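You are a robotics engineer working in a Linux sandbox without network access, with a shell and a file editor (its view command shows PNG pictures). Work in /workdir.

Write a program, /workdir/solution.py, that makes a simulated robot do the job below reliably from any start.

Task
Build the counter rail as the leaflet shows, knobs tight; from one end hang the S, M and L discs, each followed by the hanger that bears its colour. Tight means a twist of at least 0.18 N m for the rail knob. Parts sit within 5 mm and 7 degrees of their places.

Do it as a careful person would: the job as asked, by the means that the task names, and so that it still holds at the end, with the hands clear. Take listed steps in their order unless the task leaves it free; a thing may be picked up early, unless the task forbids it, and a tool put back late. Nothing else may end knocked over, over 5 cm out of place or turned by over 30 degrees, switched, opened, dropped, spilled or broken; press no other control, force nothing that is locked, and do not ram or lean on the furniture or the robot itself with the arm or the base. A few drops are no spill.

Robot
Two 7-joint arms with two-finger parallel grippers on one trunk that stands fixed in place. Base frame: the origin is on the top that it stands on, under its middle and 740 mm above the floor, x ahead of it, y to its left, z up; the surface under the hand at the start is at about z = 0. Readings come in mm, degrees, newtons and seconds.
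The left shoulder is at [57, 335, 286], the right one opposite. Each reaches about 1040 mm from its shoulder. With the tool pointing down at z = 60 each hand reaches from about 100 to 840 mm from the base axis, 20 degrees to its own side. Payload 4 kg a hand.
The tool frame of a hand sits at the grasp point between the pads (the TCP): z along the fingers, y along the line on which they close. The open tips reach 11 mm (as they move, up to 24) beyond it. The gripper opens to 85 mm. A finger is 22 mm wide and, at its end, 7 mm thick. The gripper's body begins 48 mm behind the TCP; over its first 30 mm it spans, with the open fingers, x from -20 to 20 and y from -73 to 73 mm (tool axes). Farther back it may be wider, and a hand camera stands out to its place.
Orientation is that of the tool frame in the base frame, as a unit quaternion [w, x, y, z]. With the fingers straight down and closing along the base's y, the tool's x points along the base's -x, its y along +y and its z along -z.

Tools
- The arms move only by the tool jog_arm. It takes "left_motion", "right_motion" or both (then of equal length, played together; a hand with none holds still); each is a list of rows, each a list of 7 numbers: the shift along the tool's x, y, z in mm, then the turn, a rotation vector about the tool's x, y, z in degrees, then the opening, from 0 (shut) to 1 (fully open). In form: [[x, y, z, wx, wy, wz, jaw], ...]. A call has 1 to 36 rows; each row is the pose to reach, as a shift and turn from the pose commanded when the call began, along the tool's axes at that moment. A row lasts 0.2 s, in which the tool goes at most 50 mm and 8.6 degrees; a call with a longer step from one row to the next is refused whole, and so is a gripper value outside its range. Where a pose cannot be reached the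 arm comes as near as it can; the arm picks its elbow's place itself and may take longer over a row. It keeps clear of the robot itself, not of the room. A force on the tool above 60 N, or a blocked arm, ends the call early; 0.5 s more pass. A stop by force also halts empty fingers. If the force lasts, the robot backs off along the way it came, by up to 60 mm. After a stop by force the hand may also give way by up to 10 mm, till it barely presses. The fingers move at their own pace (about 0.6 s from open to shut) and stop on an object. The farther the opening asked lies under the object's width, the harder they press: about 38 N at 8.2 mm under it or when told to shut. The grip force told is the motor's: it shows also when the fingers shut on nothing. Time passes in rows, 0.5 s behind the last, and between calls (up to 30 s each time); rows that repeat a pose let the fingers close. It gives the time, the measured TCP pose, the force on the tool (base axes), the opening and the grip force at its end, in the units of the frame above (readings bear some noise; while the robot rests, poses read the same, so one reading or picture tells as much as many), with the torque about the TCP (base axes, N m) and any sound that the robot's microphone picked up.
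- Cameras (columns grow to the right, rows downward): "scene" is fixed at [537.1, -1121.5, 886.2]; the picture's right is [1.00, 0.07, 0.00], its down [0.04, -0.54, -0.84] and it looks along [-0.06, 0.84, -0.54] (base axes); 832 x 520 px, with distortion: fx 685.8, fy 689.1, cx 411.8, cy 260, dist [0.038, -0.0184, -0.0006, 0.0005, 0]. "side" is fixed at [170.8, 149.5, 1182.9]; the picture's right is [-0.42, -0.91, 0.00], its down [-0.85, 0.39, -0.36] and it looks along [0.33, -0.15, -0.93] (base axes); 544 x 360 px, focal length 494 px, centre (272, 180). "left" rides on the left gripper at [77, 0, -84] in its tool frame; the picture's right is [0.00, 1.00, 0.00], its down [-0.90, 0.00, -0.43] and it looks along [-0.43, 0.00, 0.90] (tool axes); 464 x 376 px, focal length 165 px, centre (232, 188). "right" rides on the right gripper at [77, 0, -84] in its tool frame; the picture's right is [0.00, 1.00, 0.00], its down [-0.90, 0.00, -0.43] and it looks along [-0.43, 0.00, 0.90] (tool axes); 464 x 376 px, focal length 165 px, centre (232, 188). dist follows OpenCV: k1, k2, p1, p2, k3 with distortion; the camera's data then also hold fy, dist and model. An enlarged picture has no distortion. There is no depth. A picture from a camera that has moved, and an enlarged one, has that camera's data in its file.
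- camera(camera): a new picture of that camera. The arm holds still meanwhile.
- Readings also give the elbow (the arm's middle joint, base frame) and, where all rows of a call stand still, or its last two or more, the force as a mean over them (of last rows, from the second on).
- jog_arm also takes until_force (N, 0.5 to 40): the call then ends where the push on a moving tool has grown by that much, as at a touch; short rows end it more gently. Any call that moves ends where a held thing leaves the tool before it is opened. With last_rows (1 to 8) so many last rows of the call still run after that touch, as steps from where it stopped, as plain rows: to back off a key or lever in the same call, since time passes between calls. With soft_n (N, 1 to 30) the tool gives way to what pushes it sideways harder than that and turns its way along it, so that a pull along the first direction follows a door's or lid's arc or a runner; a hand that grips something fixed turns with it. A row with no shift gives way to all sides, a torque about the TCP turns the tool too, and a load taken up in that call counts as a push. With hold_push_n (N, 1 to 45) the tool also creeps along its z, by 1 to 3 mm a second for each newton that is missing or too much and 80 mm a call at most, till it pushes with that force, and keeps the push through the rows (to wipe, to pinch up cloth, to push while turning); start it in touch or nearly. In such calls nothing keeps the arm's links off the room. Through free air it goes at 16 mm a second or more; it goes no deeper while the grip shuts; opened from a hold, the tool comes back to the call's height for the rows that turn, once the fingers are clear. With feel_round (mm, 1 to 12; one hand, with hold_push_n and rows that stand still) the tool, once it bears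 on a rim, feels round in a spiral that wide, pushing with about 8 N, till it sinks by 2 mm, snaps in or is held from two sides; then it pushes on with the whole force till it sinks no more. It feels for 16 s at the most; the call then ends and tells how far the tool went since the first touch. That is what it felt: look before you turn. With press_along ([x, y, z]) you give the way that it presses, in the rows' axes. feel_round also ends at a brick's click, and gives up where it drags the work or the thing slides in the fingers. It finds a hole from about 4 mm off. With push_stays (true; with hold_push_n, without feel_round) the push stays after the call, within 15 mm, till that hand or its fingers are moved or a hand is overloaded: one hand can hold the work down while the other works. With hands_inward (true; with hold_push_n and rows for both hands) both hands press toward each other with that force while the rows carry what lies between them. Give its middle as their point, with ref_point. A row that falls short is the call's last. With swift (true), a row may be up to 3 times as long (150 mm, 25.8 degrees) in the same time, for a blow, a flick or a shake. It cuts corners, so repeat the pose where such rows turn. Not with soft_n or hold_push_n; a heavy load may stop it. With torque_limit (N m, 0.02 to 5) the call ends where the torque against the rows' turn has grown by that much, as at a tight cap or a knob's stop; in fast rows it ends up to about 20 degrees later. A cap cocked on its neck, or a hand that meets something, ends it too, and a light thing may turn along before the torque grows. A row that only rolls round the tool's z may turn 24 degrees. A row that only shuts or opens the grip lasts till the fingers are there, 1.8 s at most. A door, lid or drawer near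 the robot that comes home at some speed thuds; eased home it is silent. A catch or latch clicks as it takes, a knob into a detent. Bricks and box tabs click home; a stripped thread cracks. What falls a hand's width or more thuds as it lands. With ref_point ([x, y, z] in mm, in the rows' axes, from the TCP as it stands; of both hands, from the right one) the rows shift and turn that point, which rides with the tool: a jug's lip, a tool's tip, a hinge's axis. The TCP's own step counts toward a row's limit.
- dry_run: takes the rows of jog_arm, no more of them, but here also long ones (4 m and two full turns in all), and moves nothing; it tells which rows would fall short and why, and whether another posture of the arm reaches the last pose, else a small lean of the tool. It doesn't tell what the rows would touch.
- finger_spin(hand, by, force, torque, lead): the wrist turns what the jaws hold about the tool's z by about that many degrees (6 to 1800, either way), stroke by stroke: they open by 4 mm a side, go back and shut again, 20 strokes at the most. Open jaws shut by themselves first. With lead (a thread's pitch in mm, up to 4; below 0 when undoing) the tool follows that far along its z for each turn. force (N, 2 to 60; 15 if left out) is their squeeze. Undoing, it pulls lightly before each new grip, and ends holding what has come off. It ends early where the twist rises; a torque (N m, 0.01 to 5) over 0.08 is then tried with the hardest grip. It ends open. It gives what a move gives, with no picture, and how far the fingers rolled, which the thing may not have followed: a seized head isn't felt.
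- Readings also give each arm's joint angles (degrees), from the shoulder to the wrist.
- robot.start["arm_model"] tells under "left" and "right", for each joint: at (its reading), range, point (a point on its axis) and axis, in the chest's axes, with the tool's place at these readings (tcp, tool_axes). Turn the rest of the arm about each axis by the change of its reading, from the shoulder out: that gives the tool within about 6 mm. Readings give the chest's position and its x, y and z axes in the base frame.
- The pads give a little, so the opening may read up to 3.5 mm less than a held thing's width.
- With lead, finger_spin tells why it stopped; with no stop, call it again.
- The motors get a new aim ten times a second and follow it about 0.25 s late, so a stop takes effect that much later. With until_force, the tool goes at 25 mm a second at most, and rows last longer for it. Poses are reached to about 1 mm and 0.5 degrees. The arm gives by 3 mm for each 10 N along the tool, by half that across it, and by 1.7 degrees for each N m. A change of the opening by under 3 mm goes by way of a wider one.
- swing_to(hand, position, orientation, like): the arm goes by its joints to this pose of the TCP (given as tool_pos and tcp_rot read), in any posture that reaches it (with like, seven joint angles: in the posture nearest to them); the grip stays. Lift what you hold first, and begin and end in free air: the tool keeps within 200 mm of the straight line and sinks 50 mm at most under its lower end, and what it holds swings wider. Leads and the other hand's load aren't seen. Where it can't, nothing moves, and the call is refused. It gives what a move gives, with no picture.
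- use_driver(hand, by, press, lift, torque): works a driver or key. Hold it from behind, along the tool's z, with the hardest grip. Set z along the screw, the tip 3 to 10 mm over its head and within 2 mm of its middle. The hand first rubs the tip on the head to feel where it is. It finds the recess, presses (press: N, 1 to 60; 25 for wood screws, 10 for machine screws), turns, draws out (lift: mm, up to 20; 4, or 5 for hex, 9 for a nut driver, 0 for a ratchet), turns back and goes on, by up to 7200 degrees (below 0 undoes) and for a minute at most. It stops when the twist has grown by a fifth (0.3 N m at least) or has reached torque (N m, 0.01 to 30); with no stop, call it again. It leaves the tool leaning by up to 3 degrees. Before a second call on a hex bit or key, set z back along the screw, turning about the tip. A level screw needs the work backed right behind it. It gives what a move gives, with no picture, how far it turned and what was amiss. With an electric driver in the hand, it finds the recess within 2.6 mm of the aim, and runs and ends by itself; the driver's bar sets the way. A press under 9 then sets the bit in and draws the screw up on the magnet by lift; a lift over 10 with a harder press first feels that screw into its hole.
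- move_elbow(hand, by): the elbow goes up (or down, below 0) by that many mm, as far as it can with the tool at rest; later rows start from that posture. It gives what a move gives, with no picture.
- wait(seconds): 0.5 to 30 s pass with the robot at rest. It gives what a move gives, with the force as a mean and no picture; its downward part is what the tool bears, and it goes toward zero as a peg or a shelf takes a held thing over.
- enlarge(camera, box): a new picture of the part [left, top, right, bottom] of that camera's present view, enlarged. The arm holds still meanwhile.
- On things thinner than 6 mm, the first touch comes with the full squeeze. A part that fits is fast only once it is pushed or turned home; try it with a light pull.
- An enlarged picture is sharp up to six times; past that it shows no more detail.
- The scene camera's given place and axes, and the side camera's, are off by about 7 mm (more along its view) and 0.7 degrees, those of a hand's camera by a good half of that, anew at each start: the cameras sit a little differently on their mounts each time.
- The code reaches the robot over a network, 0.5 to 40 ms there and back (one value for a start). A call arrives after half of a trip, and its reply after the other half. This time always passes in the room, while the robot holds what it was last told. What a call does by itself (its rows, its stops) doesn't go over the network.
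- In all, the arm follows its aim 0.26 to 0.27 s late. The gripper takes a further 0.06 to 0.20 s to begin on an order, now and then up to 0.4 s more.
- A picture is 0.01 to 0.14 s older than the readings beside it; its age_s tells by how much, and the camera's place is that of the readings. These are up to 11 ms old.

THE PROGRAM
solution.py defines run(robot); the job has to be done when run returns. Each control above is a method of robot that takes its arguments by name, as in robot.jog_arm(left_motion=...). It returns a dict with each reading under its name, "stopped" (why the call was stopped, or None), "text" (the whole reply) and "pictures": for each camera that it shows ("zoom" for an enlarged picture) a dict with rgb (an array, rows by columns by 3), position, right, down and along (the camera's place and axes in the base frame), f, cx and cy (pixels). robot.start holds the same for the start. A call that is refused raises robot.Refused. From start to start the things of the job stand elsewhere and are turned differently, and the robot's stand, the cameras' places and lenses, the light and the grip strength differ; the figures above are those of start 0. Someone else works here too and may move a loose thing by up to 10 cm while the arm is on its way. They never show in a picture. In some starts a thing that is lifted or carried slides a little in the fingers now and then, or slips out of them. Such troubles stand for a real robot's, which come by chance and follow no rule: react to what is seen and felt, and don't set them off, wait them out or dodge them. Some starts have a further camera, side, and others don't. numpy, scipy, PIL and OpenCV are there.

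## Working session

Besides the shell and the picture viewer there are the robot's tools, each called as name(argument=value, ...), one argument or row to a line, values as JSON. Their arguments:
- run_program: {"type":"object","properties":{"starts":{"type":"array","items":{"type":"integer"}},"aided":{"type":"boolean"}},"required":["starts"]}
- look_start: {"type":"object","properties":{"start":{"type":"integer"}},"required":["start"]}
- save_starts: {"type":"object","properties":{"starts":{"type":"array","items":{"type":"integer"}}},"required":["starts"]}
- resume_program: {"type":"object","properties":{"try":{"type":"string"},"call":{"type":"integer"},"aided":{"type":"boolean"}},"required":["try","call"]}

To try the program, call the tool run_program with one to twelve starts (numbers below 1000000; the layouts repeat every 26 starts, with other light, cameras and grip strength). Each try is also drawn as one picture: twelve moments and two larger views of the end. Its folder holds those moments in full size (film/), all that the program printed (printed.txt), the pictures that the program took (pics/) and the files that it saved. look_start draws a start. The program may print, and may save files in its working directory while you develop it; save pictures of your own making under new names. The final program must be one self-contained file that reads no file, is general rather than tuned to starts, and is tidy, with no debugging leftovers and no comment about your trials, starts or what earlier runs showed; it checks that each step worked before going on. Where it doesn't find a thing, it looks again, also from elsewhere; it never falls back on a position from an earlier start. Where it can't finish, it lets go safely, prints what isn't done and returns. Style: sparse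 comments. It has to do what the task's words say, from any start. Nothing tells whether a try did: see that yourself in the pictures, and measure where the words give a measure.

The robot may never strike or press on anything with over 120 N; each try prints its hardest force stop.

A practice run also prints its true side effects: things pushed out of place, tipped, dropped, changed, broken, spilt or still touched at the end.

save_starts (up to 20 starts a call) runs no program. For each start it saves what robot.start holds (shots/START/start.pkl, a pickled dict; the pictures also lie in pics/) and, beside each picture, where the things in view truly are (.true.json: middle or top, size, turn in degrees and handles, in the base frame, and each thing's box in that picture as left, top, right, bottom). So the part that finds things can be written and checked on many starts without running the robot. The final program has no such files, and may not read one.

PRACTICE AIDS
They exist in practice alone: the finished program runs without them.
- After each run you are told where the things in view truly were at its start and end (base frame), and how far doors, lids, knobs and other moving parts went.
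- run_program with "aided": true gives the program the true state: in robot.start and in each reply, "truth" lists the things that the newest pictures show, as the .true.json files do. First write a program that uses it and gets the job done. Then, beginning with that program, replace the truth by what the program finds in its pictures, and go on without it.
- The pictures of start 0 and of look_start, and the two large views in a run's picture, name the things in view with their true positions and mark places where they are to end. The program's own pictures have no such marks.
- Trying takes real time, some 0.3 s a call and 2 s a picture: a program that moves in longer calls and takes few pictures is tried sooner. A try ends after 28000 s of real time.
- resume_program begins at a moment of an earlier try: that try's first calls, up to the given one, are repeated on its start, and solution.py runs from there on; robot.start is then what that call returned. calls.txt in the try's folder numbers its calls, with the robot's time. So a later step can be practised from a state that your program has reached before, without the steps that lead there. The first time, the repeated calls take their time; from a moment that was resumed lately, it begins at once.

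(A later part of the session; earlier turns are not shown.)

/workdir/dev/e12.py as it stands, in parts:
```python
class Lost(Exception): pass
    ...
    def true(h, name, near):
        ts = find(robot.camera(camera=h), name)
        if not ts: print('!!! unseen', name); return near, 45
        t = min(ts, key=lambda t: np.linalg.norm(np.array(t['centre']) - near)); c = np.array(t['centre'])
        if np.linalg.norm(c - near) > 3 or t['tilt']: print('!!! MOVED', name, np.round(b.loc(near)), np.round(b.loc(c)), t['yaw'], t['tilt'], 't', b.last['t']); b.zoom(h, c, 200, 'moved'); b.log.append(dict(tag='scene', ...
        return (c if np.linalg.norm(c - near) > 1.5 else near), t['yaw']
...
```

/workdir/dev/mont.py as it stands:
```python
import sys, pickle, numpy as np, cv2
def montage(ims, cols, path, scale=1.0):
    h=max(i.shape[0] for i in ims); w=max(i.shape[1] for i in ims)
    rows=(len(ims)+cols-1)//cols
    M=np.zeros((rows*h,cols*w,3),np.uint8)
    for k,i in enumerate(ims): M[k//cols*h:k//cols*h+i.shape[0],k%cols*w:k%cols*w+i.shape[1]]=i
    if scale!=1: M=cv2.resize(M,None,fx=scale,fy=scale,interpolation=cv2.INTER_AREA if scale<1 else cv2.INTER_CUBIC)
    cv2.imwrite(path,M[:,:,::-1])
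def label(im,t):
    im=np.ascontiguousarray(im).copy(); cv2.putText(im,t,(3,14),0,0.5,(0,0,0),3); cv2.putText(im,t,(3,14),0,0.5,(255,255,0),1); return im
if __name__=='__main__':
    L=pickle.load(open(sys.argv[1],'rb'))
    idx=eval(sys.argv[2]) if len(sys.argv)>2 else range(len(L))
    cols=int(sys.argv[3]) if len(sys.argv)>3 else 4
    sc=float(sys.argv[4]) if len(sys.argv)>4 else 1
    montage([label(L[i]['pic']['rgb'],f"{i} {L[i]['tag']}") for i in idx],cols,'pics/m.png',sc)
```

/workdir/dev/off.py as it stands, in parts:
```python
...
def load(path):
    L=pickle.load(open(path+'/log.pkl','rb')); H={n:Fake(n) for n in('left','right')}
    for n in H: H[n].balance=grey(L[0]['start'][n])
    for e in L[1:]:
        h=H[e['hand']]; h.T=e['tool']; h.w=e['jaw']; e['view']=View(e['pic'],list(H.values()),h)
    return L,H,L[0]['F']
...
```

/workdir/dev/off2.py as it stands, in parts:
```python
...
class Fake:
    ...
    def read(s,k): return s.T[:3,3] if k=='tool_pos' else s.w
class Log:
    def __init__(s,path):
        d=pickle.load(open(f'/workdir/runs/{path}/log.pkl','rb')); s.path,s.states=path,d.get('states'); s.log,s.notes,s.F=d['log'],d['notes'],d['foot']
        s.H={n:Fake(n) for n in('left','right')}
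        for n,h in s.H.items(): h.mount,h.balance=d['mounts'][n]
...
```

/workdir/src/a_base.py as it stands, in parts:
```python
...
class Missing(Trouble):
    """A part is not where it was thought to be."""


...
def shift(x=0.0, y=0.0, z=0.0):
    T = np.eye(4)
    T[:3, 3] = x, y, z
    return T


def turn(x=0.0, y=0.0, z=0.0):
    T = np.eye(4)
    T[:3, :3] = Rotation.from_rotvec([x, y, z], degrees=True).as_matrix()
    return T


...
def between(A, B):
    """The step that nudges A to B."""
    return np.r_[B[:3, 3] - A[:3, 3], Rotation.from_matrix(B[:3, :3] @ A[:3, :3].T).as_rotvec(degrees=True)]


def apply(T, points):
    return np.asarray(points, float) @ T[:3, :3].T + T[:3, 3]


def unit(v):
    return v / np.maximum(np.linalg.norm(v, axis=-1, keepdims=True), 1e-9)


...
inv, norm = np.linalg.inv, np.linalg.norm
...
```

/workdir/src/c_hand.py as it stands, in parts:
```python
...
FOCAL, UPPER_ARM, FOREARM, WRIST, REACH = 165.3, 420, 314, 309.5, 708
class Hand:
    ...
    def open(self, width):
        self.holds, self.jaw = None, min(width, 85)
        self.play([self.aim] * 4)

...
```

View /workdir/pics/m.png

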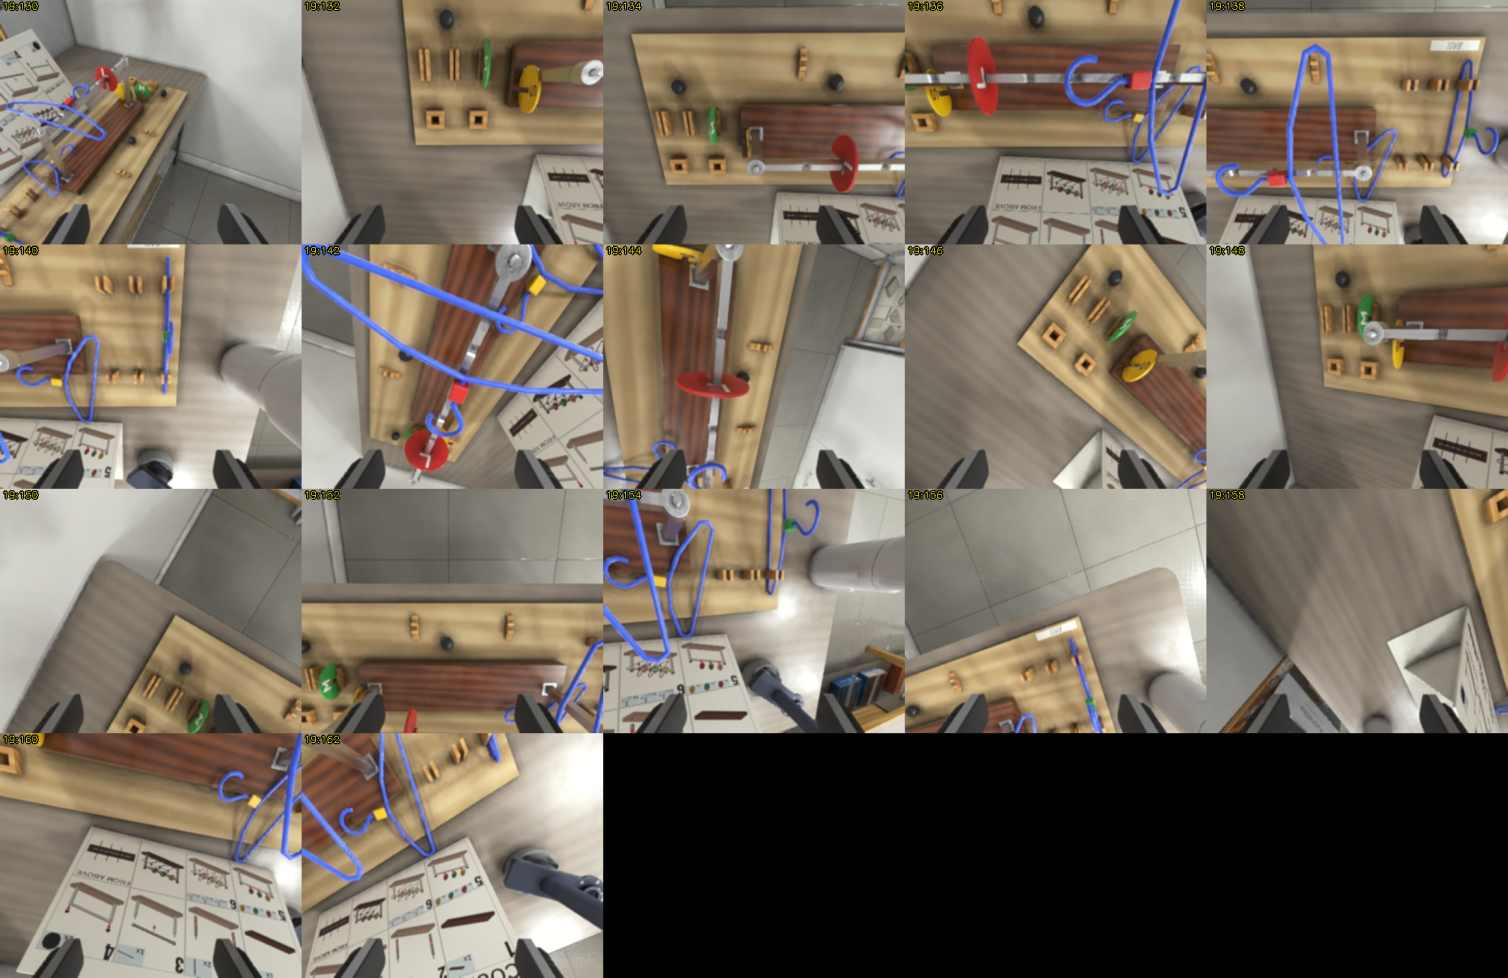

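```bash
cd /workdir && cat > dev/t13.py <<'EOF'
exec(open('/workdir/dev/off2.py').read())
for n in (0,11):
  s=pickle.load(open(f'shots/{n}/start.pkl','rb'))
  for side in('left','right'):
    m=s['arm_model'][side]
    if n==0: print(side,m['range'],np.array(m['point']).round().tolist())
    def fk(q):
        T=np.eye(4); pts=[]
        for a,p,ax,qq in zip(m['at'],m['point'],m['axis'],q):
            pts.append(apply(T,p)); T=T@shift(*p)@turn(*np.array(ax)*(qq-a))@shift(*-np.array(p))
        t=shift(*m['tcp']); t[:3,:3]=np.array(m['tool_axes']).T
        return T@t,np.array(pts)
    T,p=fk(m['at']); print(side,np.array(m['at']),'shoulder',p[1],'elbow',p[3],'wrist',p[5],apply(T,[0,0,-WRIST]),norm(p[3]-p[1]).round(),norm(p[5]-p[3]).round())
    rng=np.random.default_rng(0)
    for k in range(4 if n==0 else 0):
        q=np.array(m['at'])*[1,1,1,1,0,0,0]+[0,0,0,0,rng.uniform(-150,150),rng.uniform(20,110),rng.uniform(-170,170)]
        T,p=fk(q); f=unit(apply(T,[0,0,-WRIST])-p[3]); u=unit(p[3]-p[1])
        x,y,z=f@T[:3,:3]
        a4=unit(np.cross(u,f)); a6=unit(np.cross(f,T[:3,2]))
        print('  ',q[4:],np.degrees([np.arctan2(np.cross(a4,a6)@f,a4@a6),np.arccos(z),np.arctan2(y,x)]))
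EOF
python dev/t13.py; python - <<'EOF'
import json,glob
import numpy as np
for s in (0,3,11,19):
    for f in glob.glob(f'/workdir/shots/{s}/pics/*.true.json'):
        j=json.load(open(f)); j=j if isinstance(j,list) else j['things']
        l=[t for t in j if 'leaflet' in t['name']]
        if l: print(s,l[0]); break
EOF
```

```text
left [[-175.0, 175.0], [-126.0, 126.0], [-175.0, 175.0], [2.0, 145.0], [-175.0, 175.0], [-117.0, 117.0], [-175.0, 175.0]] [[60.0, 330.0, -128.0], [57.0, 334.0, 0.0], [125.0, 386.0, 193.0], [200.0, 427.0, 385.0], [347.0, 566.0, 332.0], [420.0, 638.0, 306.0], [420.0, 638.0, 138.0]]
left [ -32.9   23.7   12.    81.2   -5.    75.6 -134.9] shoulder [ 57.1 334.5   0. ] elbow [200.3 427.2 384.7] wrist [419.6 638.3 306. ] [419.7 638.2 306. ] 421.0 314.0
   [  41.1   44.3 -156.1] [ 42.2  45.  157.4]
   [-145.    93.2  140.3] [-144.8   92.5 -141.2]
   [32.  85.7 14.8] [ 32.2  86.3 -13.8]
   [ 130.5   93.4 -169.1] [130.7  94.3 168.4]
right [[-175.0, 175.0], [-126.0, 126.0], [-175.0, 175.0], [2.0, 145.0], [-175.0, 175.0], [-117.0, 117.0], [-175.0, 175.0]] [[60.0, -330.0, -128.0], [59.0, -335.0, 0.0], [122.0, -350.0, 200.0], [183.0, -352.0, 402.0], [345.0, -226.0, 365.0], [429.0, -165.0, 346.0], [429.0, -165.0, 179.0]]
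right [ -7.1  17.9 -42.3  87.3  12.1  79.6 143.9] shoulder [  59.3 -335.3    0. ] elbow [ 183.  -352.4  401.9] wrist [ 429.3 -165.   346.2] [ 429.2 -164.9  346.2] 421.0 314.0
   [  41.1   44.3 -156.1] [ -41.9   45.1 -157.4]
   [-145.    93.2  140.3] [145.2  92.5 141.2]
   [32.  85.7 14.8] [-31.9  86.3  13.8]
   [ 130.5   93.4 -169.1] [-130.4   94.3 -168.4]
left [ -25.3   24.4   16.3   83.1   -7.    73.4 -137.9] shoulder [ 57.7 334.9   0. ] elbow [216.4 410.  382.4] wrist [444.1 607.2 292.1] [444.2 607.  292.1] 421.0 314.0
right [-27.4  18.4 -64.3  88.1  16.6  83.9 142.5] shoulder [  57.5 -334.8    0. ] elbow [ 169.1 -396.7  401. ] wrist [ 413.5 -201.4  369.9] [ 413.4 -201.2  369.9] 421.0 314.0
11 {'name': 'rail leaflet', 'centre': [288.0, 245.0, 133.0], 'size': [420.0, 193.0, 265.0], 'yaw': 41.0, 'tilt': 0, 'foot_top_z': [0.0, 265.0], 'box': [190, 140, 269, 274]}
19 {'name': 'rail leaflet', 'centre': [245.0, 179.0, 133.0], 'size': [420.0, 193.0, 265.0], 'yaw': 42.0, 'tilt': 0, 'foot_top_z': [0.0, 265.0], 'box': [53, 99, 257, 262]}
```

```bash
cd /workdir && cat > dev/slips.py <<'EOF'
exec(open('/workdir/dev/off2.py').read())
import glob,os
for d in sorted(glob.glob('/workdir/runs/'+sys.argv[1]+'/log.pkl')):
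    G=Log(d.split('/')[-2]); last={}; out=[]
    for w,n,r,k in G.notes:
        if w in('spot','feel') and r[0] is not None and r[2]:
            held=inv(G.log[r[2][0]]['tools']['left'][0])@r[0]
            if w=='feel' and n in last:
                e=between(last[n],held)
                if norm(e[:3])>(4.5 if 'hanger' in n else 3) or (norm(e[3:])>4 and 'knob' not in n): out.append((n,int(G.log[r[2][0]]['t']),e.round().tolist()))
            last[n]=held
    print(G.path,out,[l.strip() for l in open(d.replace('log.pkl','printed.txt')) if 'slipped' in l or 'not where' in l])
EOF
python dev/slips.py '02[14]_*'; grep -h 'lower' runs/024_start{15,17,18,19,21}/printed.txt | awk '{print $3,$4,$(NF-1),$NF}' | awk '$3>0 || $4>5' | sort | uniq | head -20;  grep -h spin runs/024_start15/printed.txt | cut -c1-220
```

```text
021_start11 [] []
021_start2 [('first upright', 128, [-2.0, -0.0, 2.0, 0.0, 0.0, 1.0]), ('yellow hanger', 819, [-6.0, 0.0, 2.0, -0.0, -0.0, 0.0]), ('green hanger', 881, [-4.0, -0.0, 3.0, -0.0, -1.0, -0.0])] []
021_start8 [] []
024_start12 [] ['second upright: the part slipped in the fingers', 'second upright: the second upright is not where it was']
024_start13 [] ['bar: the part slipped in the fingers']
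024_start14 [] ['second upright: the second upright is not where it was', 'second upright: the second upright is not where it was']
024_start15 [] []
024_start17 [] []
024_start18 [] []
024_start19 [] []
024_start20 [] []
024_start21 [] []
first knob 0 5.75
first knob 0 5.89
first knob 0 5.97
first knob 0 5.99
first knob 0 6.22
green disc 0 5.16
green disc 0 5.26
green hanger 0 9.02
green hanger 1 -0.53
red disc 0 5.24
second knob 0 5.65
second knob 0 5.72
second knob 0 6.07
second knob 0 6.22
second knob 0 6.67
yellow disc 0 5.05
yellow disc 0 5.32
yellow disc 0 5.47
   358 spin    first knob [-189.1   -0.7  232.8   -0.7   -0.2 -115.2] strokes: 5
   418 spin    first knob [-187.7   -0.3  230.9   -0.4   -0.3 -114.9] strokes: 5
   468 spin    first knob [-190.3   -1.2  229.6   -0.4    0.3   80.8] stopped: the twist at the wrist rose to the torque asked for
   602 spin    second knob [190.1  -0.5 232.6   0.6  -0.8 -56.1] strokes: 5
   662 spin    second knob [188.8  -0.9 231.    0.1  -0.4 -56.4] strokes: 5
   712 spin    second knob [189.8  -1.  230.2  -0.9   0.8 133.3] stopped: the twist at the wrist rose to the torque asked for
```

```bash
cd /workdir && wc -l src/*.py && cat mk.sh && cat src/a_base.py src/b_shapes.py
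```

```text
   80 src/a_base.py
  136 src/b_shapes.py
  206 src/b_sight.py
   74 src/b_survey.py
  140 src/c_hand.py
  125 src/d_parts.py
  397 src/e_job.py
 1158 total
cd /workdir; cat src/a_base.py src/b_shapes.py src/b_sight.py src/b_survey.py src/c_hand.py src/d_parts.py src/e_job.py "$@" > solution.py; python -c "import ast;exec(open('solution.py').read())" && wc -l solution.py
"""Builds the counter rail, then hangs the size discs and the hangers on it.

The left hand works; the right hand's camera gives a second view. Poses are 4x4 matrices, in mm and degrees.
"""
import collections
import functools
import itertools

import cv2
import numpy as np
from scipy import ndimage
from scipy.spatial import cKDTree
from scipy.spatial.distance import cdist
from scipy.spatial.transform import Rotation


class Trouble(Exception):
    """A step did not go as planned."""


class Missing(Trouble):
    """A part is not where it was thought to be."""


# Geometry

def shift(x=0.0, y=0.0, z=0.0):
    T = np.eye(4)
    T[:3, 3] = x, y, z
    return T


def turn(x=0.0, y=0.0, z=0.0):
    T = np.eye(4)
    T[:3, :3] = Rotation.from_rotvec([x, y, z], degrees=True).as_matrix()
    return T


def placed(T, point):
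    T = T.copy()
    T[:3, 3] = point
    return T


def nudged(T, step):
    """T shifted and turned about its own origin, along the base's axes."""
    return placed(turn(*step[3:]) @ T, T[:3, 3] + step[:3])


def between(A, B):
    """The step that nudges A to B."""
    return np.r_[B[:3, 3] - A[:3, 3], Rotation.from_matrix(B[:3, :3] @ A[:3, :3].T).as_rotvec(degrees=True)]


def apply(T, points):
    return np.asarray(points, float) @ T[:3, :3].T + T[:3, 3]


def unit(v):
    return v / np.maximum(np.linalg.norm(v, axis=-1, keepdims=True), 1e-9)


def angle(a, b):
    return np.degrees(np.arccos(np.clip(unit(a) @ unit(b), -1, 1)))


def wrap(degrees):
    return (degrees + 180) % 360 - 180


def heading(T):
    return np.degrees(np.arctan2(T[1, 0] - T[0, 1], T[0, 0] + T[1, 1]))


def down(yaw):
    return turn(z=yaw) @ turn(y=180)


inv, norm = np.linalg.inv, np.linalg.norm
UP = np.array([0, 0, 1.0])


# Shapes

def skin(rings, hollow=False):
    """Samples the edges of a surface given as rings of points: (point, two facet normals, length) per row."""
    rings = np.asarray(rings, float)
    ahead = np.roll(rings, -1, 1)
    facets = unit(np.cross(ahead[:-1] - rings[1:], ahead[1:] - rings[:-1])) * (-1 if hollow else 1)
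    middles = rings.mean(1)
    caps = [np.broadcast_to(unit(middles[a] - middles[b]), rings[:1].shape) for a, b in ((0, 1), (-1, -2))]
    capped = np.concatenate([caps[0], facets, caps[1]])
    edges = [(rings, ahead, capped[:-1], capped[1:]), (rings[:-1], rings[1:], np.roll(facets, 1, 1), facets)]
    a, b, n1, n2 = (np.vstack([edge[k].reshape(-1, 3) for edge in edges]) for k in range(4))
    length = norm(b - a, axis=1)
    counts = np.maximum(np.ceil(length / np.clip(length / 25, 2.5, 15)), 1).astype(int)
    row = np.repeat(np.arange(len(a)), counts)
    t = np.concatenate([(np.arange(n) + 0.5) / n for n in counts])[:, None]
    return np.c_[a[row] + (b - a)[row] * t, n1[row], n2[row], (length / counts)[row]]


def prism(outline, low, high, frame=np.eye(4), hollow=False):
    return skin([apply(frame, [(x, y, z) for x, y in outline]) for z in (low, high)], hollow)


def arc(radius, first=0, last=345, count=24):
    a = np.radians(np.linspace(first, last, count))
    return radius * np.c_[np.cos(a), np.sin(a)]


def oblong(x, y):
    return [(x, y), (-x, y), (-x, -y), (x, -y)]


def lathe(profile):
    return skin([[(x, y, z) for x, y in arc(radius, 0, 350, 36)] for radius, z in profile])


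def dense(line, step=5):
    line = np.asarray(line, float)
    return np.vstack([np.linspace(a, b, int(np.ceil(norm(b - a) / step)), endpoint=False) for a, b in zip(line, line[1:])] + [line[-1:]])


def wire(line, radius=3):
    along = unit(np.gradient(line, axis=0))
    across = np.cross(along, [1, 0, 0])
    return skin([p + np.outer(arc(radius, 0, 330, 12)[:, 0], [1, 0, 0]) + np.outer(arc(radius, 0, 330, 12)[:, 1], a) for p, a in zip(line, across)])


def grid(*axes):
    return np.array(list(itertools.product(*axes)), float)


FACING_X = turn(z=90) @ turn(x=90)
SOCKETS, NOTCHES = (-190, 190), (-125, -75, -25, 25, 75, 125)


class Shape:
    """`skins` are (ink, edges), fitted to pictures. `marks` are (ink, points, weight), for the search.
    `close_ups` are (point, size in mm) that are worth a picture. `core` are the middles of 3 mm balls that hide what is behind them."""

    def __init__(self, skins, marks, close_ups, core=np.zeros((0, 3))):
        self.skins, self.marks, self.close_ups, self.core = skins, marks, close_ups, core
        points = np.vstack([edges[:, :3] for _, edges in skins] + [marks[0][1]])
        self.points = points[np.unique(np.round(points / 3), axis=0, return_index=True)[1]]

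    def hides(self, points, eye):
        way = unit(eye - points)
        ahead = way @ self.core.T - (way * points).sum(1)[:, None]
        return ((ahead > 5) & (cdist(points, self.core, 'sqeuclidean') - ahead ** 2 < 2.8 ** 2)).any(1)


def foot_shape():
    frames = [prism(oblong(half, half), 40.9, 41, shift(x), hollow) for x in SOCKETS for half, hollow in ((14.1, False), (9.1, True))]
    rim = np.vstack([grid(range(-200, 201, 25), (-67, 67), [41]), grid((-230, 230), (-40, 0, 40), [41])])
    return Shape([('bright', np.vstack(frames))],
                 [('wood', grid(range(-210, 211, 30), (-45, -22, 22, 45), [41]), 1), ('wood', rim, -1)],
                 [((x, 0, 41), 80) for x in SOCKETS])


def upright_shape():
    body = np.vstack([prism(oblong(8, 8), -180, 0), prism(arc(3), 0, 31)])
    body[:, 9] *= np.where(body[:, 2] > -1, 4, 1)
    return Shape([('any', body)], [('metal', grid([0], [0], range(-175, 31, 10)), 1), ('plumb', grid((-7, 7), (-7, 7), range(-150, 0, 15)), 2)], [((0, 0, 8), 70), ((0, 0, -120), 170)])


def bar_shape():
    top = [(x + dx, z) for x in NOTCHES[::-1] for dx, z in ((6.5, 10), (4, 7.5), (4, 3), (-4, 3), (-4, 7.5), (-6.5, 10))]
    pieces = [prism([(-180, -10), (180, -10), (180, 10), *top, (-180, 10)], -4, 4, turn(x=90))]
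    pieces += [prism(arc(11), -10, 10, shift(x)) for x in SOCKETS] + [prism(arc(3.9), 9.9, 10, shift(x), True) for x in SOCKETS]
    body = np.vstack(pieces)
    body[:, 9] *= np.where(body[:, 9] < 5, 2, 0.5)
    marks = np.vstack([grid(range(-180, 181, 10), [0], [8]), grid((-197, -190, 190, 197), (-7, 7), [8])])
    return Shape([('any', body)], [('metal', marks, 1)], [((-150, 0, 5), 140), ((0, 0, 5), 170), ((150, 0, 5), 140)])


def knob_shape():
    profile = [(8.5, -14), (10.9, -11.6), (12.5, -9), (13.5, -5.5), (14, -2), (13.9, 2.5), (12.5, 6.8), (10, 10.5), (7.2, 12.7), (4, 14)]
    ring = np.c_[arc(24, 0, 315, 8), np.zeros(8)]
    return Shape([('dark', lathe(0.985 * np.array(profile)))], [('dark', grid((-7, 7), (-7, 7), (-5, 5)), 1), ('dark', ring, -1)], [((0, 0, 0), 60)])


def disc_shape(colour):
    outline = [*arc(38, -78, 258, 56), (-4.5, -30), (-4.5, 6), (4.5, 6), (4.5, -30)]
    face = np.vstack([arc(33, -60, 240, 16), arc(20, -45, 225, 8)])
    return Shape([(colour, prism(outline, -2, 2, FACING_X))], [(colour, np.c_[np.zeros(24), face], 1)], [((0, 0, 0), 125)])


def hanger_shape(colour, span):
    half = [(0, -65.5), (0.45 * span, -75.5), (span - 5, -102.5), (span, -113.5), (span - 7, -124.5), (0, -124.5)]
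    loop = half + [(-y, z) for y, z in half[-2::-1]]
    lines = [dense([(0, y, z) for y, z in line], step) for line, step in ((loop, 8), ([(0, -42), (0, -30.5), *arc(20, -30, 205, 20)], 4))]
    return Shape([('blue', np.vstack([wire(line) for line in lines])), (colour, prism(oblong(7, 7), -61.5, -43.5))],
                 [('blue', np.vstack(lines)[::2], 1), (colour, grid((-4, 4), (-4, 4), (-57, -48)), 0.8)],
                 [((0, 0, -20), 120), ((0, 0, -65), 320)],
                 np.vstack([dense(line, 3) for line in lines] + [grid((-4, 0, 4), (-4, 0, 4), range(-58, -45, 4))]))


FOOT, UPRIGHT, BAR, KNOB = foot_shape(), upright_shape(), bar_shape(), knob_shape()


def fingertips(width):
    return np.interp(width, [0, 28, 52, 70, 85], [24, 23.5, 21, 17, 11])


def gripper(width):
    """Boxes (low corner, high corner) that hold the hand, in the tool frame."""
    gap, tip = width / 2, fingertips(width)
    finger = [((-11, gap, tip - 38), (11, gap + 7.5, tip)), ((-13, gap + 6, tip - 38), (13, gap + 15, tip - 18)),
              ((-18, gap * 0.8 + 2, tip - 56), (18, gap * 0.8 + 38, tip - 38)), ((-19, gap * 0.4 + 4, -55), (19, gap * 0.4 + 56, tip - 56))]
    finger += [((a[0], -b[1], a[2]), (b[0], -a[1], b[2])) for a, b in finger]
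    return np.array(finger + [((-20, -68, -80), (20, 68, -50)), ((-42, -46, -330), (42, 46, -80)), ((42, -24, -135), (98, 24, -88))])


def corners(boxes):
    return boxes[:, list(itertools.product((0, 1), repeat=3)), range(3)].reshape(-1, 3)
```

```bash
cd /workdir && cat src/b_sight.py src/b_survey.py
```

```text
# Sight

TINTS = {'blue': (-0.5, -0.5, 1), 'green': (-0.7, 1, -0.3), 'red': (1, -0.7, -0.3), 'yellow': (0.4, 0.6, -1), 'dark': (-1, -0.5, 0)}


def ramp(value, zero, one):
    return np.clip((value - zero) / (one - zero), 0, 1)


def sample(image, pixels):
    flat = np.clip(pixels - 0.5, -5, 5000).astype(np.float32)
    return cv2.remap(image, flat[..., 0], flat[..., 1], cv2.INTER_LINEAR, borderMode=cv2.BORDER_REPLICATE)


class View:
    """A picture with its camera, and with the hands as they stood."""

    def __init__(self, picture, hands, owner=None):
        self.f, self.centre = float(picture['f']), np.float32([picture['cx'], picture['cy']])
        self.picture, self.size, self.owner = picture['rgb'], picture['rgb'].shape[1::-1], owner
        self.given = shift(*picture['position'])
        self.given[:3, :3] = Rotation.from_matrix(np.c_[picture['right'], picture['down'], picture['along']]).as_matrix()
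        if owner:
            self.given = placed(self.given @ inv(CAMERA), owner.read('tool_pos')) @ CAMERA
        self.blockers = [(inv(hand.pose()), gripper(hand.read('gripper_width'))[:-1 if hand is owner else None]) for hand in hands]

    def frame(self):
        return self.given @ self.owner.mount if self.owner else self.given

    def rgb(self):
        return cv2.GaussianBlur(np.float32(self.picture), (0, 0), 0.7) * np.float32(self.owner.balance if self.owner else 1) + 4

    def project(self, points):
        to_camera = inv(self.frame()).astype(points.dtype)
        local = points @ to_camera[:3, :3].T + to_camera[:3, 3]
        return self.centre + self.f * local[..., :2] / np.maximum(local[..., 2:], 1)

    def sees(self, points):
        pixels = self.project(points)
        seen = ((pixels > 3) & (pixels < np.array(self.size) - 3)).all(-1)
        for to_tool, boxes in self.blockers:
            eye = apply(to_tool, self.frame()[:3, 3])
            ray = apply(to_tool, points[seen]) - eye + 1e-6
            t = (boxes[:, :, None] - eye) / ray
            enter, leave = t.min(1).max(-1), t.max(1).min(-1)
            seen[seen] = ~((enter < leave) & (leave > 0) & (enter < 1 - 4 / norm(ray, axis=1))).any(0)
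        return seen

    def clear(self):
        """1 where the picture shows the room, 0 at its rim and on the hands."""
        rows, columns = np.mgrid[2:self.size[1]:4, 2:self.size[0]:4]
        rays = np.dstack([(np.dstack([columns, rows]) - self.centre) / self.f, np.ones(rows.shape)])
        return cv2.resize(self.sees(apply(self.frame(), 2000 * rays)).astype(np.float32), self.size)

    def ink(self, name):
        """How much each pixel looks like that material, from 0 to 1."""
        rgb = self.rgb()
        r, g, b = cv2.split(rgb)
        hue, saturation, value = cv2.split(cv2.cvtColor(rgb, cv2.COLOR_RGB2HSV))
        hue, light = hue - 360 * (hue > 180), np.log(value * (1 - saturation))
        return {
            'blue': lambda: ramp(1 - np.maximum(r, g) / b, 0.08, 0.4),
            'green': lambda: ramp(1 - np.maximum(r, b) / g, 0.06, 0.4),
            'red': lambda: ramp(saturation, 0.5, 0.7) * ramp(abs(hue), 14, 8),
            'yellow': lambda: ramp(saturation, 0.55, 0.8) * ramp(abs(hue - 50), 20, 12),
            'wood': lambda: ramp(saturation, 0.15, 0.3) * ramp(abs(hue - 13), 17, 10),
            'dark': lambda: ramp(value / np.percentile(value, 85), 0.7, 0.35) * ramp(r - b, 55, 25),
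            'metal': lambda: ramp(cv2.morphologyEx(light, cv2.MORPH_TOPHAT, np.ones((31, 31), np.uint8)), 0.15, 0.45) * ramp(saturation, 0.3, 0.15),
            'plumb': self.plumb,
        }[name]().astype(np.float32)

    def plumb(self):
        """Edges that could be upright lines."""
        rows, columns = np.indices(self.size[::-1])
        x, y, z = self.frame()[2, :3]
        way, slope = unit(np.dstack([x * self.f - z * (columns - self.centre[0]), y * self.f - z * (rows - self.centre[1])])), self.slope('any')
        return ramp(abs(slope[..., 0] * way[..., 1] - slope[..., 1] * way[..., 0]) - 3 * abs((slope * way).sum(-1)), 0.03, 0.15)

    @functools.lru_cache(maxsize=44)
    def slope(self, name):
        """The gradient toward that material; for 'any', that of whichever of brightness and warmth changes most."""
        rgb, gate = self.rgb(), 1
        light = np.log(rgb + 10)
        if name == 'any':
            layers = [light[..., 0] * 5, light[..., 2] * 5, (light[..., 0] - light[..., 2]) * 9]
        elif name == 'bright':
            layers = [light.min(2) * 1.5]
        else:
            layers = [rgb @ np.float32(TINTS[name]) * float(3 / np.percentile(rgb, 85))]
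            gate = cv2.dilate(self.ink(name), np.ones((7, 7), np.uint8))[..., None]
        slopes = np.array([np.stack(np.gradient(cv2.GaussianBlur(layer, (0, 0), 0.8))[::-1], -1) for layer in layers])
        return gate * np.take_along_axis(slopes, norm(slopes, axis=-1).argmax(0)[None, ..., None], 0)[0]

    def match(self, shape, pose, reach):
        """Pairs the shape's outline with edges up to `reach` mm away. Rows: point, outward way, offset, pixel size,
        edge strength, length."""
        eye, rows = apply(inv(pose), self.frame()[:3, 3]), [np.zeros((0, 10))]
        for ink, edges in shape.skins:
            sight = eye - edges[:, :3]
            front1, front2 = (edges[:, 3:6] * sight).sum(1), (edges[:, 6:9] * sight).sum(1)
            keep = front1 * front2 < 0
            if ink == 'any':
                keep |= (front1 > 0) & (front2 > 0) & ((edges[:, 3:6] * edges[:, 6:9]).sum(1) < 0.8)
            keep[keep] = self.sees(apply(pose, edges[keep, :3])) & ~shape.hides(edges[keep, :3], eye)
            if not keep.any():
                continue
            edges, sight, front1, front2 = edges[keep], sight[keep], front1[keep, None], front2[keep, None]
            points = apply(pose, edges[:, :3])
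            outward = unit((edges[:, 3:6] * front2 - edges[:, 6:9] * front1) * np.sign(front2 - front1)) @ pose[:3, :3].T
            pixels = self.project(points)
            step = self.project(points + 0.1 * outward) - pixels
            size, way = 0.1 / np.maximum(norm(step, axis=1), 1e-3), unit(step)
            span = reach + 1.5 * size[:, None]
            offsets = np.linspace(-1, 1, int(np.clip(2.5 * np.median(span / size[:, None]), 9, 90))) * span
            slope = sample(self.slope(ink), pixels[:, None] + (offsets / size[:, None])[..., None] * way[:, None])
            across = -(slope * way[:, None]).sum(-1)
            aslant = abs(slope[..., 0] * way[:, None, 1] - slope[..., 1] * way[:, None, 0])
            strength = np.maximum((abs(across) if ink == 'any' else across) - 0.7 * aslant, 0)
            before, here, after = strength[:, :-2], strength[:, 1:-1], strength[:, 2:]
            peaks = (here >= before) * (here > after) * here / (here + 0.05)
            best = np.arange(len(points)), (peaks * np.exp(-(offsets[:, 1:-1] / span) ** 2)).argmax(1)
            fraction = (after - before)[best] / np.maximum(2 * (2 * here - before - after)[best], 1e-6)
            offset = offsets[:, 1:-1][best] + np.clip(fraction, -0.5, 0.5) * (offsets[:, 1] - offsets[:, 0])
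            length = edges[:, 9] * norm(np.cross(unit(np.cross(edges[:, 3:6], edges[:, 6:9])), unit(sight)), axis=1)
            rows.append(np.c_[points, outward, offset, size, peaks[best], length])
        return np.vstack(rows)


def equations(rows, origin):
    """What matched edges say about a step of the shape: (Jacobian, offsets, weights)."""
    jacobian = np.c_[rows[:, 3:6], np.radians(np.cross(rows[:, :3] - origin, rows[:, 3:6]))]
    return jacobian, rows[:, 6], rows[:, 8] ** 2 * rows[:, 9] / (0.3 + rows[:, 7]) ** 2 / 10


def solve(jacobian, offsets, weights, slack, spread, pull=0):
    """Robust least squares; `spread` is how far each unknown is expected to stray, `pull` where to."""
    step, stiffness = np.zeros(jacobian.shape[1]), 1 / np.asarray(spread, float) ** 2
    for _ in range(3):
        w = weights / (1 + ((offsets - jacobian @ step) / slack) ** 2)
        step = np.linalg.solve((jacobian.T * w) @ jacobian + np.diag(stiffness), jacobian.T @ (w * offsets) + stiffness * pull)
    return step


def support(shape, pose, views):
    """The share of the visible outline that lies on edges."""
    rows = np.vstack([view.match(shape, pose, 0.8) for view in views])
    weights = rows[:, 9] / (0.3 + rows[:, 7])
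    return (weights * rows[:, 8] * np.exp(-(rows[:, 6] / (0.45 + 0.8 * rows[:, 7])) ** 2)).sum() / (weights.sum() + 8)


def refine(shape, pose, views, spread, axes, reaches=(5, 4, 3, 2, 1.3, 0.8)):
    """`spread` is how far the pose may be off, along and about `axes`. The outline may also swell a little."""
    guess, basis = pose, np.kron(np.eye(2), axes[:3, :3])
    for reach in reaches:
        rows = np.vstack([view.match(shape, pose, reach) for view in views])
        jacobian, offsets, weights = equations(rows, pose[:3, 3])
        step = solve(np.c_[jacobian @ basis, np.ones(len(rows))], offsets, weights, reach / 2.5 + 0.4 * rows[:, 7],
                     [*spread, 0.15], np.r_[between(pose, guess) @ basis, 0])
        pose = nudged(pose, basis @ step[:6])
    return pose


def fit(shape, guesses, views, spread, axes=np.eye(4)):
    """The best pose near any of the guesses, with its support. The first guess has the benefit of the doubt."""
    poses = [refine(shape, guess, views, spread, axes) for guess in guesses]
    scores = np.array([support(shape, pose, views) for pose in poses])
    best = np.argmax(scores * np.r_[1.06, np.ones(len(poses) - 1)])
    return poses[best], scores[best]


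def scattered(pose, spread, count, axes=np.eye(4)):
    """The pose, and guesses strewn round it."""
    steps = np.random.default_rng(0).normal(size=(count, 6)) * spread @ np.kron(np.eye(2), axes[:3, :3].T)
    return [pose] + [nudged(pose, step) for step in steps]


def calibrate(hands, foot, views):
    """Finds the foot and how the hand cameras sit on their mounts, from views of the sockets."""
    poses = [fit(FOOT, [shift(x, y) @ foot for x, y, _ in grid((0, -14, -7, 7, 14), (0, -14, -7, 7, 14), [0])],
                 [view], (30, 30, 0.1, 0.01, 0.01, 0.01)) for view in views]
    views, poses = zip(*[(view, pose) for view, (pose, score) in zip(views, poses) if score > 0.4] or [((), ())])
    if any(sum(getattr(view, 'owner', None) is hand for view in views) < 4 for hand in hands):
        raise Trouble('the sockets were not seen often enough')
    seen_as = [inv(view.frame()) @ pose for view, pose in zip(views, poses)]
    for reach in (8, 6, 4, 2, 1.3, 0.8, 0.8):
        blocks = []
        for view, relative in zip(views, seen_as):
            pose = view.frame() @ relative if reach > 3 else foot
            rows = view.match(FOOT, pose, min(reach, 2))
            points = apply(foot @ inv(pose), rows[:, :3])
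            rows[:, 6] += ((rows[:, :3] - points) * rows[:, 3:6]).sum(1)
            jacobian, offsets, weights = equations(rows, foot[:3, 3])
            by_camera = -equations(rows, view.frame()[:3, 3])[0] @ np.kron(np.eye(2), view.frame()[:3, :3])
            blocks.append(np.c_[jacobian, *(by_camera * (view.owner is hand) for hand in hands), offsets, weights])
        system = np.vstack(blocks)
        pull = np.concatenate([np.zeros(6)] + [between(hand.mount, np.eye(4)) for hand in hands])
        step = solve(system[:, :-2], *system[:, -2:].T, reach if reach > 3 else reach / 2,
                     [30, 30, 5, 1e-4, 1e-4, 5] + [4, 4, 4, 0.6, 0.6, 0.6] * len(hands), pull)
        foot = nudged(foot, step[:6])
        for hand, own in zip(hands, step[6:].reshape(-1, 6)):
            hand.mount = hand.mount @ shift(*own[:3]) @ turn(*own[3:])
    if support(FOOT, foot, views) < 0.55:
        raise Trouble('the views of the sockets do not agree')
    return foot


class Survey:
    """Where each material is in the space over the table, as far as the views agree on it."""
    CELL, SIZE, CORNER = 6, (210, 135, 44), (-630, -240, 0)

    def __init__(self, views, frame, inks):
        self.views, self.frame = views, frame @ shift(*self.CORNER)
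        floor = np.float32(apply(self.frame, grid(*map(range, self.SIZE[:2]), [0]) * self.CELL)).reshape(*self.SIZE[:2], 3)
        totals = np.zeros((len(inks) + 1, *self.SIZE), np.float32)
        for view in views:
            width, clear = 2 * int(view.f / 150 * (view.owner is not None)) + 1, view.clear()
            layers = np.dstack([cv2.dilate(view.ink(ink), np.ones((width, width), np.uint8)) * clear for ink in inks] + [clear])
            for level in range(self.SIZE[2]):
                totals[..., level] += sample(layers, view.project(floor + np.float32(UP * level * self.CELL))).transpose(2, 0, 1)
        totals[:-1] /= totals[-1] + 1.5
        self.volumes = dict(zip(inks, np.square(totals, out=totals)))
        x, y, z = (index * self.CELL + corner for index, corner in zip(np.indices(self.SIZE, sparse=True), self.CORNER))
        clutter = ((z > 60) & (abs(x) > 450)) | ((y > 130) & ((z > 60) | (abs(x) < 290)))
        for ink in {'metal', 'dark', 'plumb'} & set(inks):
            volume = self.volumes[ink]
            flanks = [ndimage.grey_opening(volume, size) for size in ((7, 7, 1), (1, 7, 7), (7, 1, 7))[:3 if ink == 'plumb' else 1]]
            volume[:] = (volume - np.max(flanks, axis=0)) * ~clutter

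    def cells(self, points):
        index = np.round(apply(inv(self.frame), points) / self.CELL).astype(int)
        return tuple(np.clip(index[..., k], 0, n - 1) for k, n in enumerate(self.SIZE))

    def erase(self, shape, pose):
        mask = np.zeros(self.SIZE, bool)
        mask[self.cells(apply(pose, shape.points))] = True
        mask = ndimage.binary_dilation(mask, iterations=2)
        for volume in self.volumes.values():
            volume[mask] = 0

    def search(self, shape, height=None, count=12):
        """Likely (pose, score) of the shape: random poses climb toward its materials. With `height` it stands upright there."""
        rng, n = np.random.default_rng(0), 2400
        ink, points, _ = shape.marks[0]
        weights = sum(self.volumes[ink] for ink, _, weight in shape.marks if weight > 0).astype(float) ** 3 + 1e-12
        if height is not None:
            levels = np.arange(self.SIZE[2]) * self.CELL - height
            weights *= (levels > points[:, 2].min() - 5) & (levels < points[:, 2].max() + 5)
        seeds = np.unravel_index(rng.choice(weights.size, n, p=weights.ravel() / weights.sum()), self.SIZE)
        pivots, spots = points[rng.integers(len(points), size=n)], apply(self.frame, np.transpose(seeds) * self.CELL)
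        turnable, movable = np.ones((2, 3)) if height is None else (UP, 1 - UP)
        if height is not None:
            spots[:, 2] = self.frame[2, 3] + height + pivots[:, 2]
        turns = Rotation.from_quat(rng.normal(size=(n, 4)) * [*turnable, 1])

        def score(turns, spots):
            total = 0
            for ink, points, weight in shape.marks:
                world = (points - pivots[:, None]) @ turns.as_matrix().transpose(0, 2, 1) + spots[:, None]
                total += weight * (volumes[ink][self.cells(world)] * (world[..., 2] > self.frame[2, 3] - 4)).mean(1)
            return total

        for blur, keep in ((1.5, 900), (0.8, 500), (0.4, 500)):
            volumes = {ink: ndimage.gaussian_filter(self.volumes[ink], blur) for ink, _, _ in shape.marks}
            scores = score(turns, spots)
            for _ in range(40):
                jolt = rng.normal(size=(2, *spots.shape)) * blur * rng.uniform(0.1, 1, (2, len(spots), 1)) ** 2
                tried = Rotation.from_rotvec(0.4 * jolt[0] * turnable) * turns, spots + 10 * jolt[1] * movable
                better = np.maximum(scores, score(*tried))
                won, scores = (better > scores)[:, None], better
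                turns, spots = Rotation.from_quat(np.where(won, tried[0].as_quat(), turns.as_quat())), np.where(won, tried[1], spots)
            best = np.argsort(-scores)[:keep]
            turns, spots, pivots, scores = turns[best], spots[best], pivots[best], scores[best]
        found, middle = [], shape.points.mean(0)
        for rotation, spot, pivot, merit in zip(turns, spots, pivots, scores):
            pose = shift(*spot) @ turn(*rotation.as_rotvec(degrees=True)) @ shift(*-pivot)
            if len(found) < count and all(norm(apply(pose, middle) - apply(other, middle)) > 20 for other, _ in found):
                found.append((pose, merit))
        return found
```

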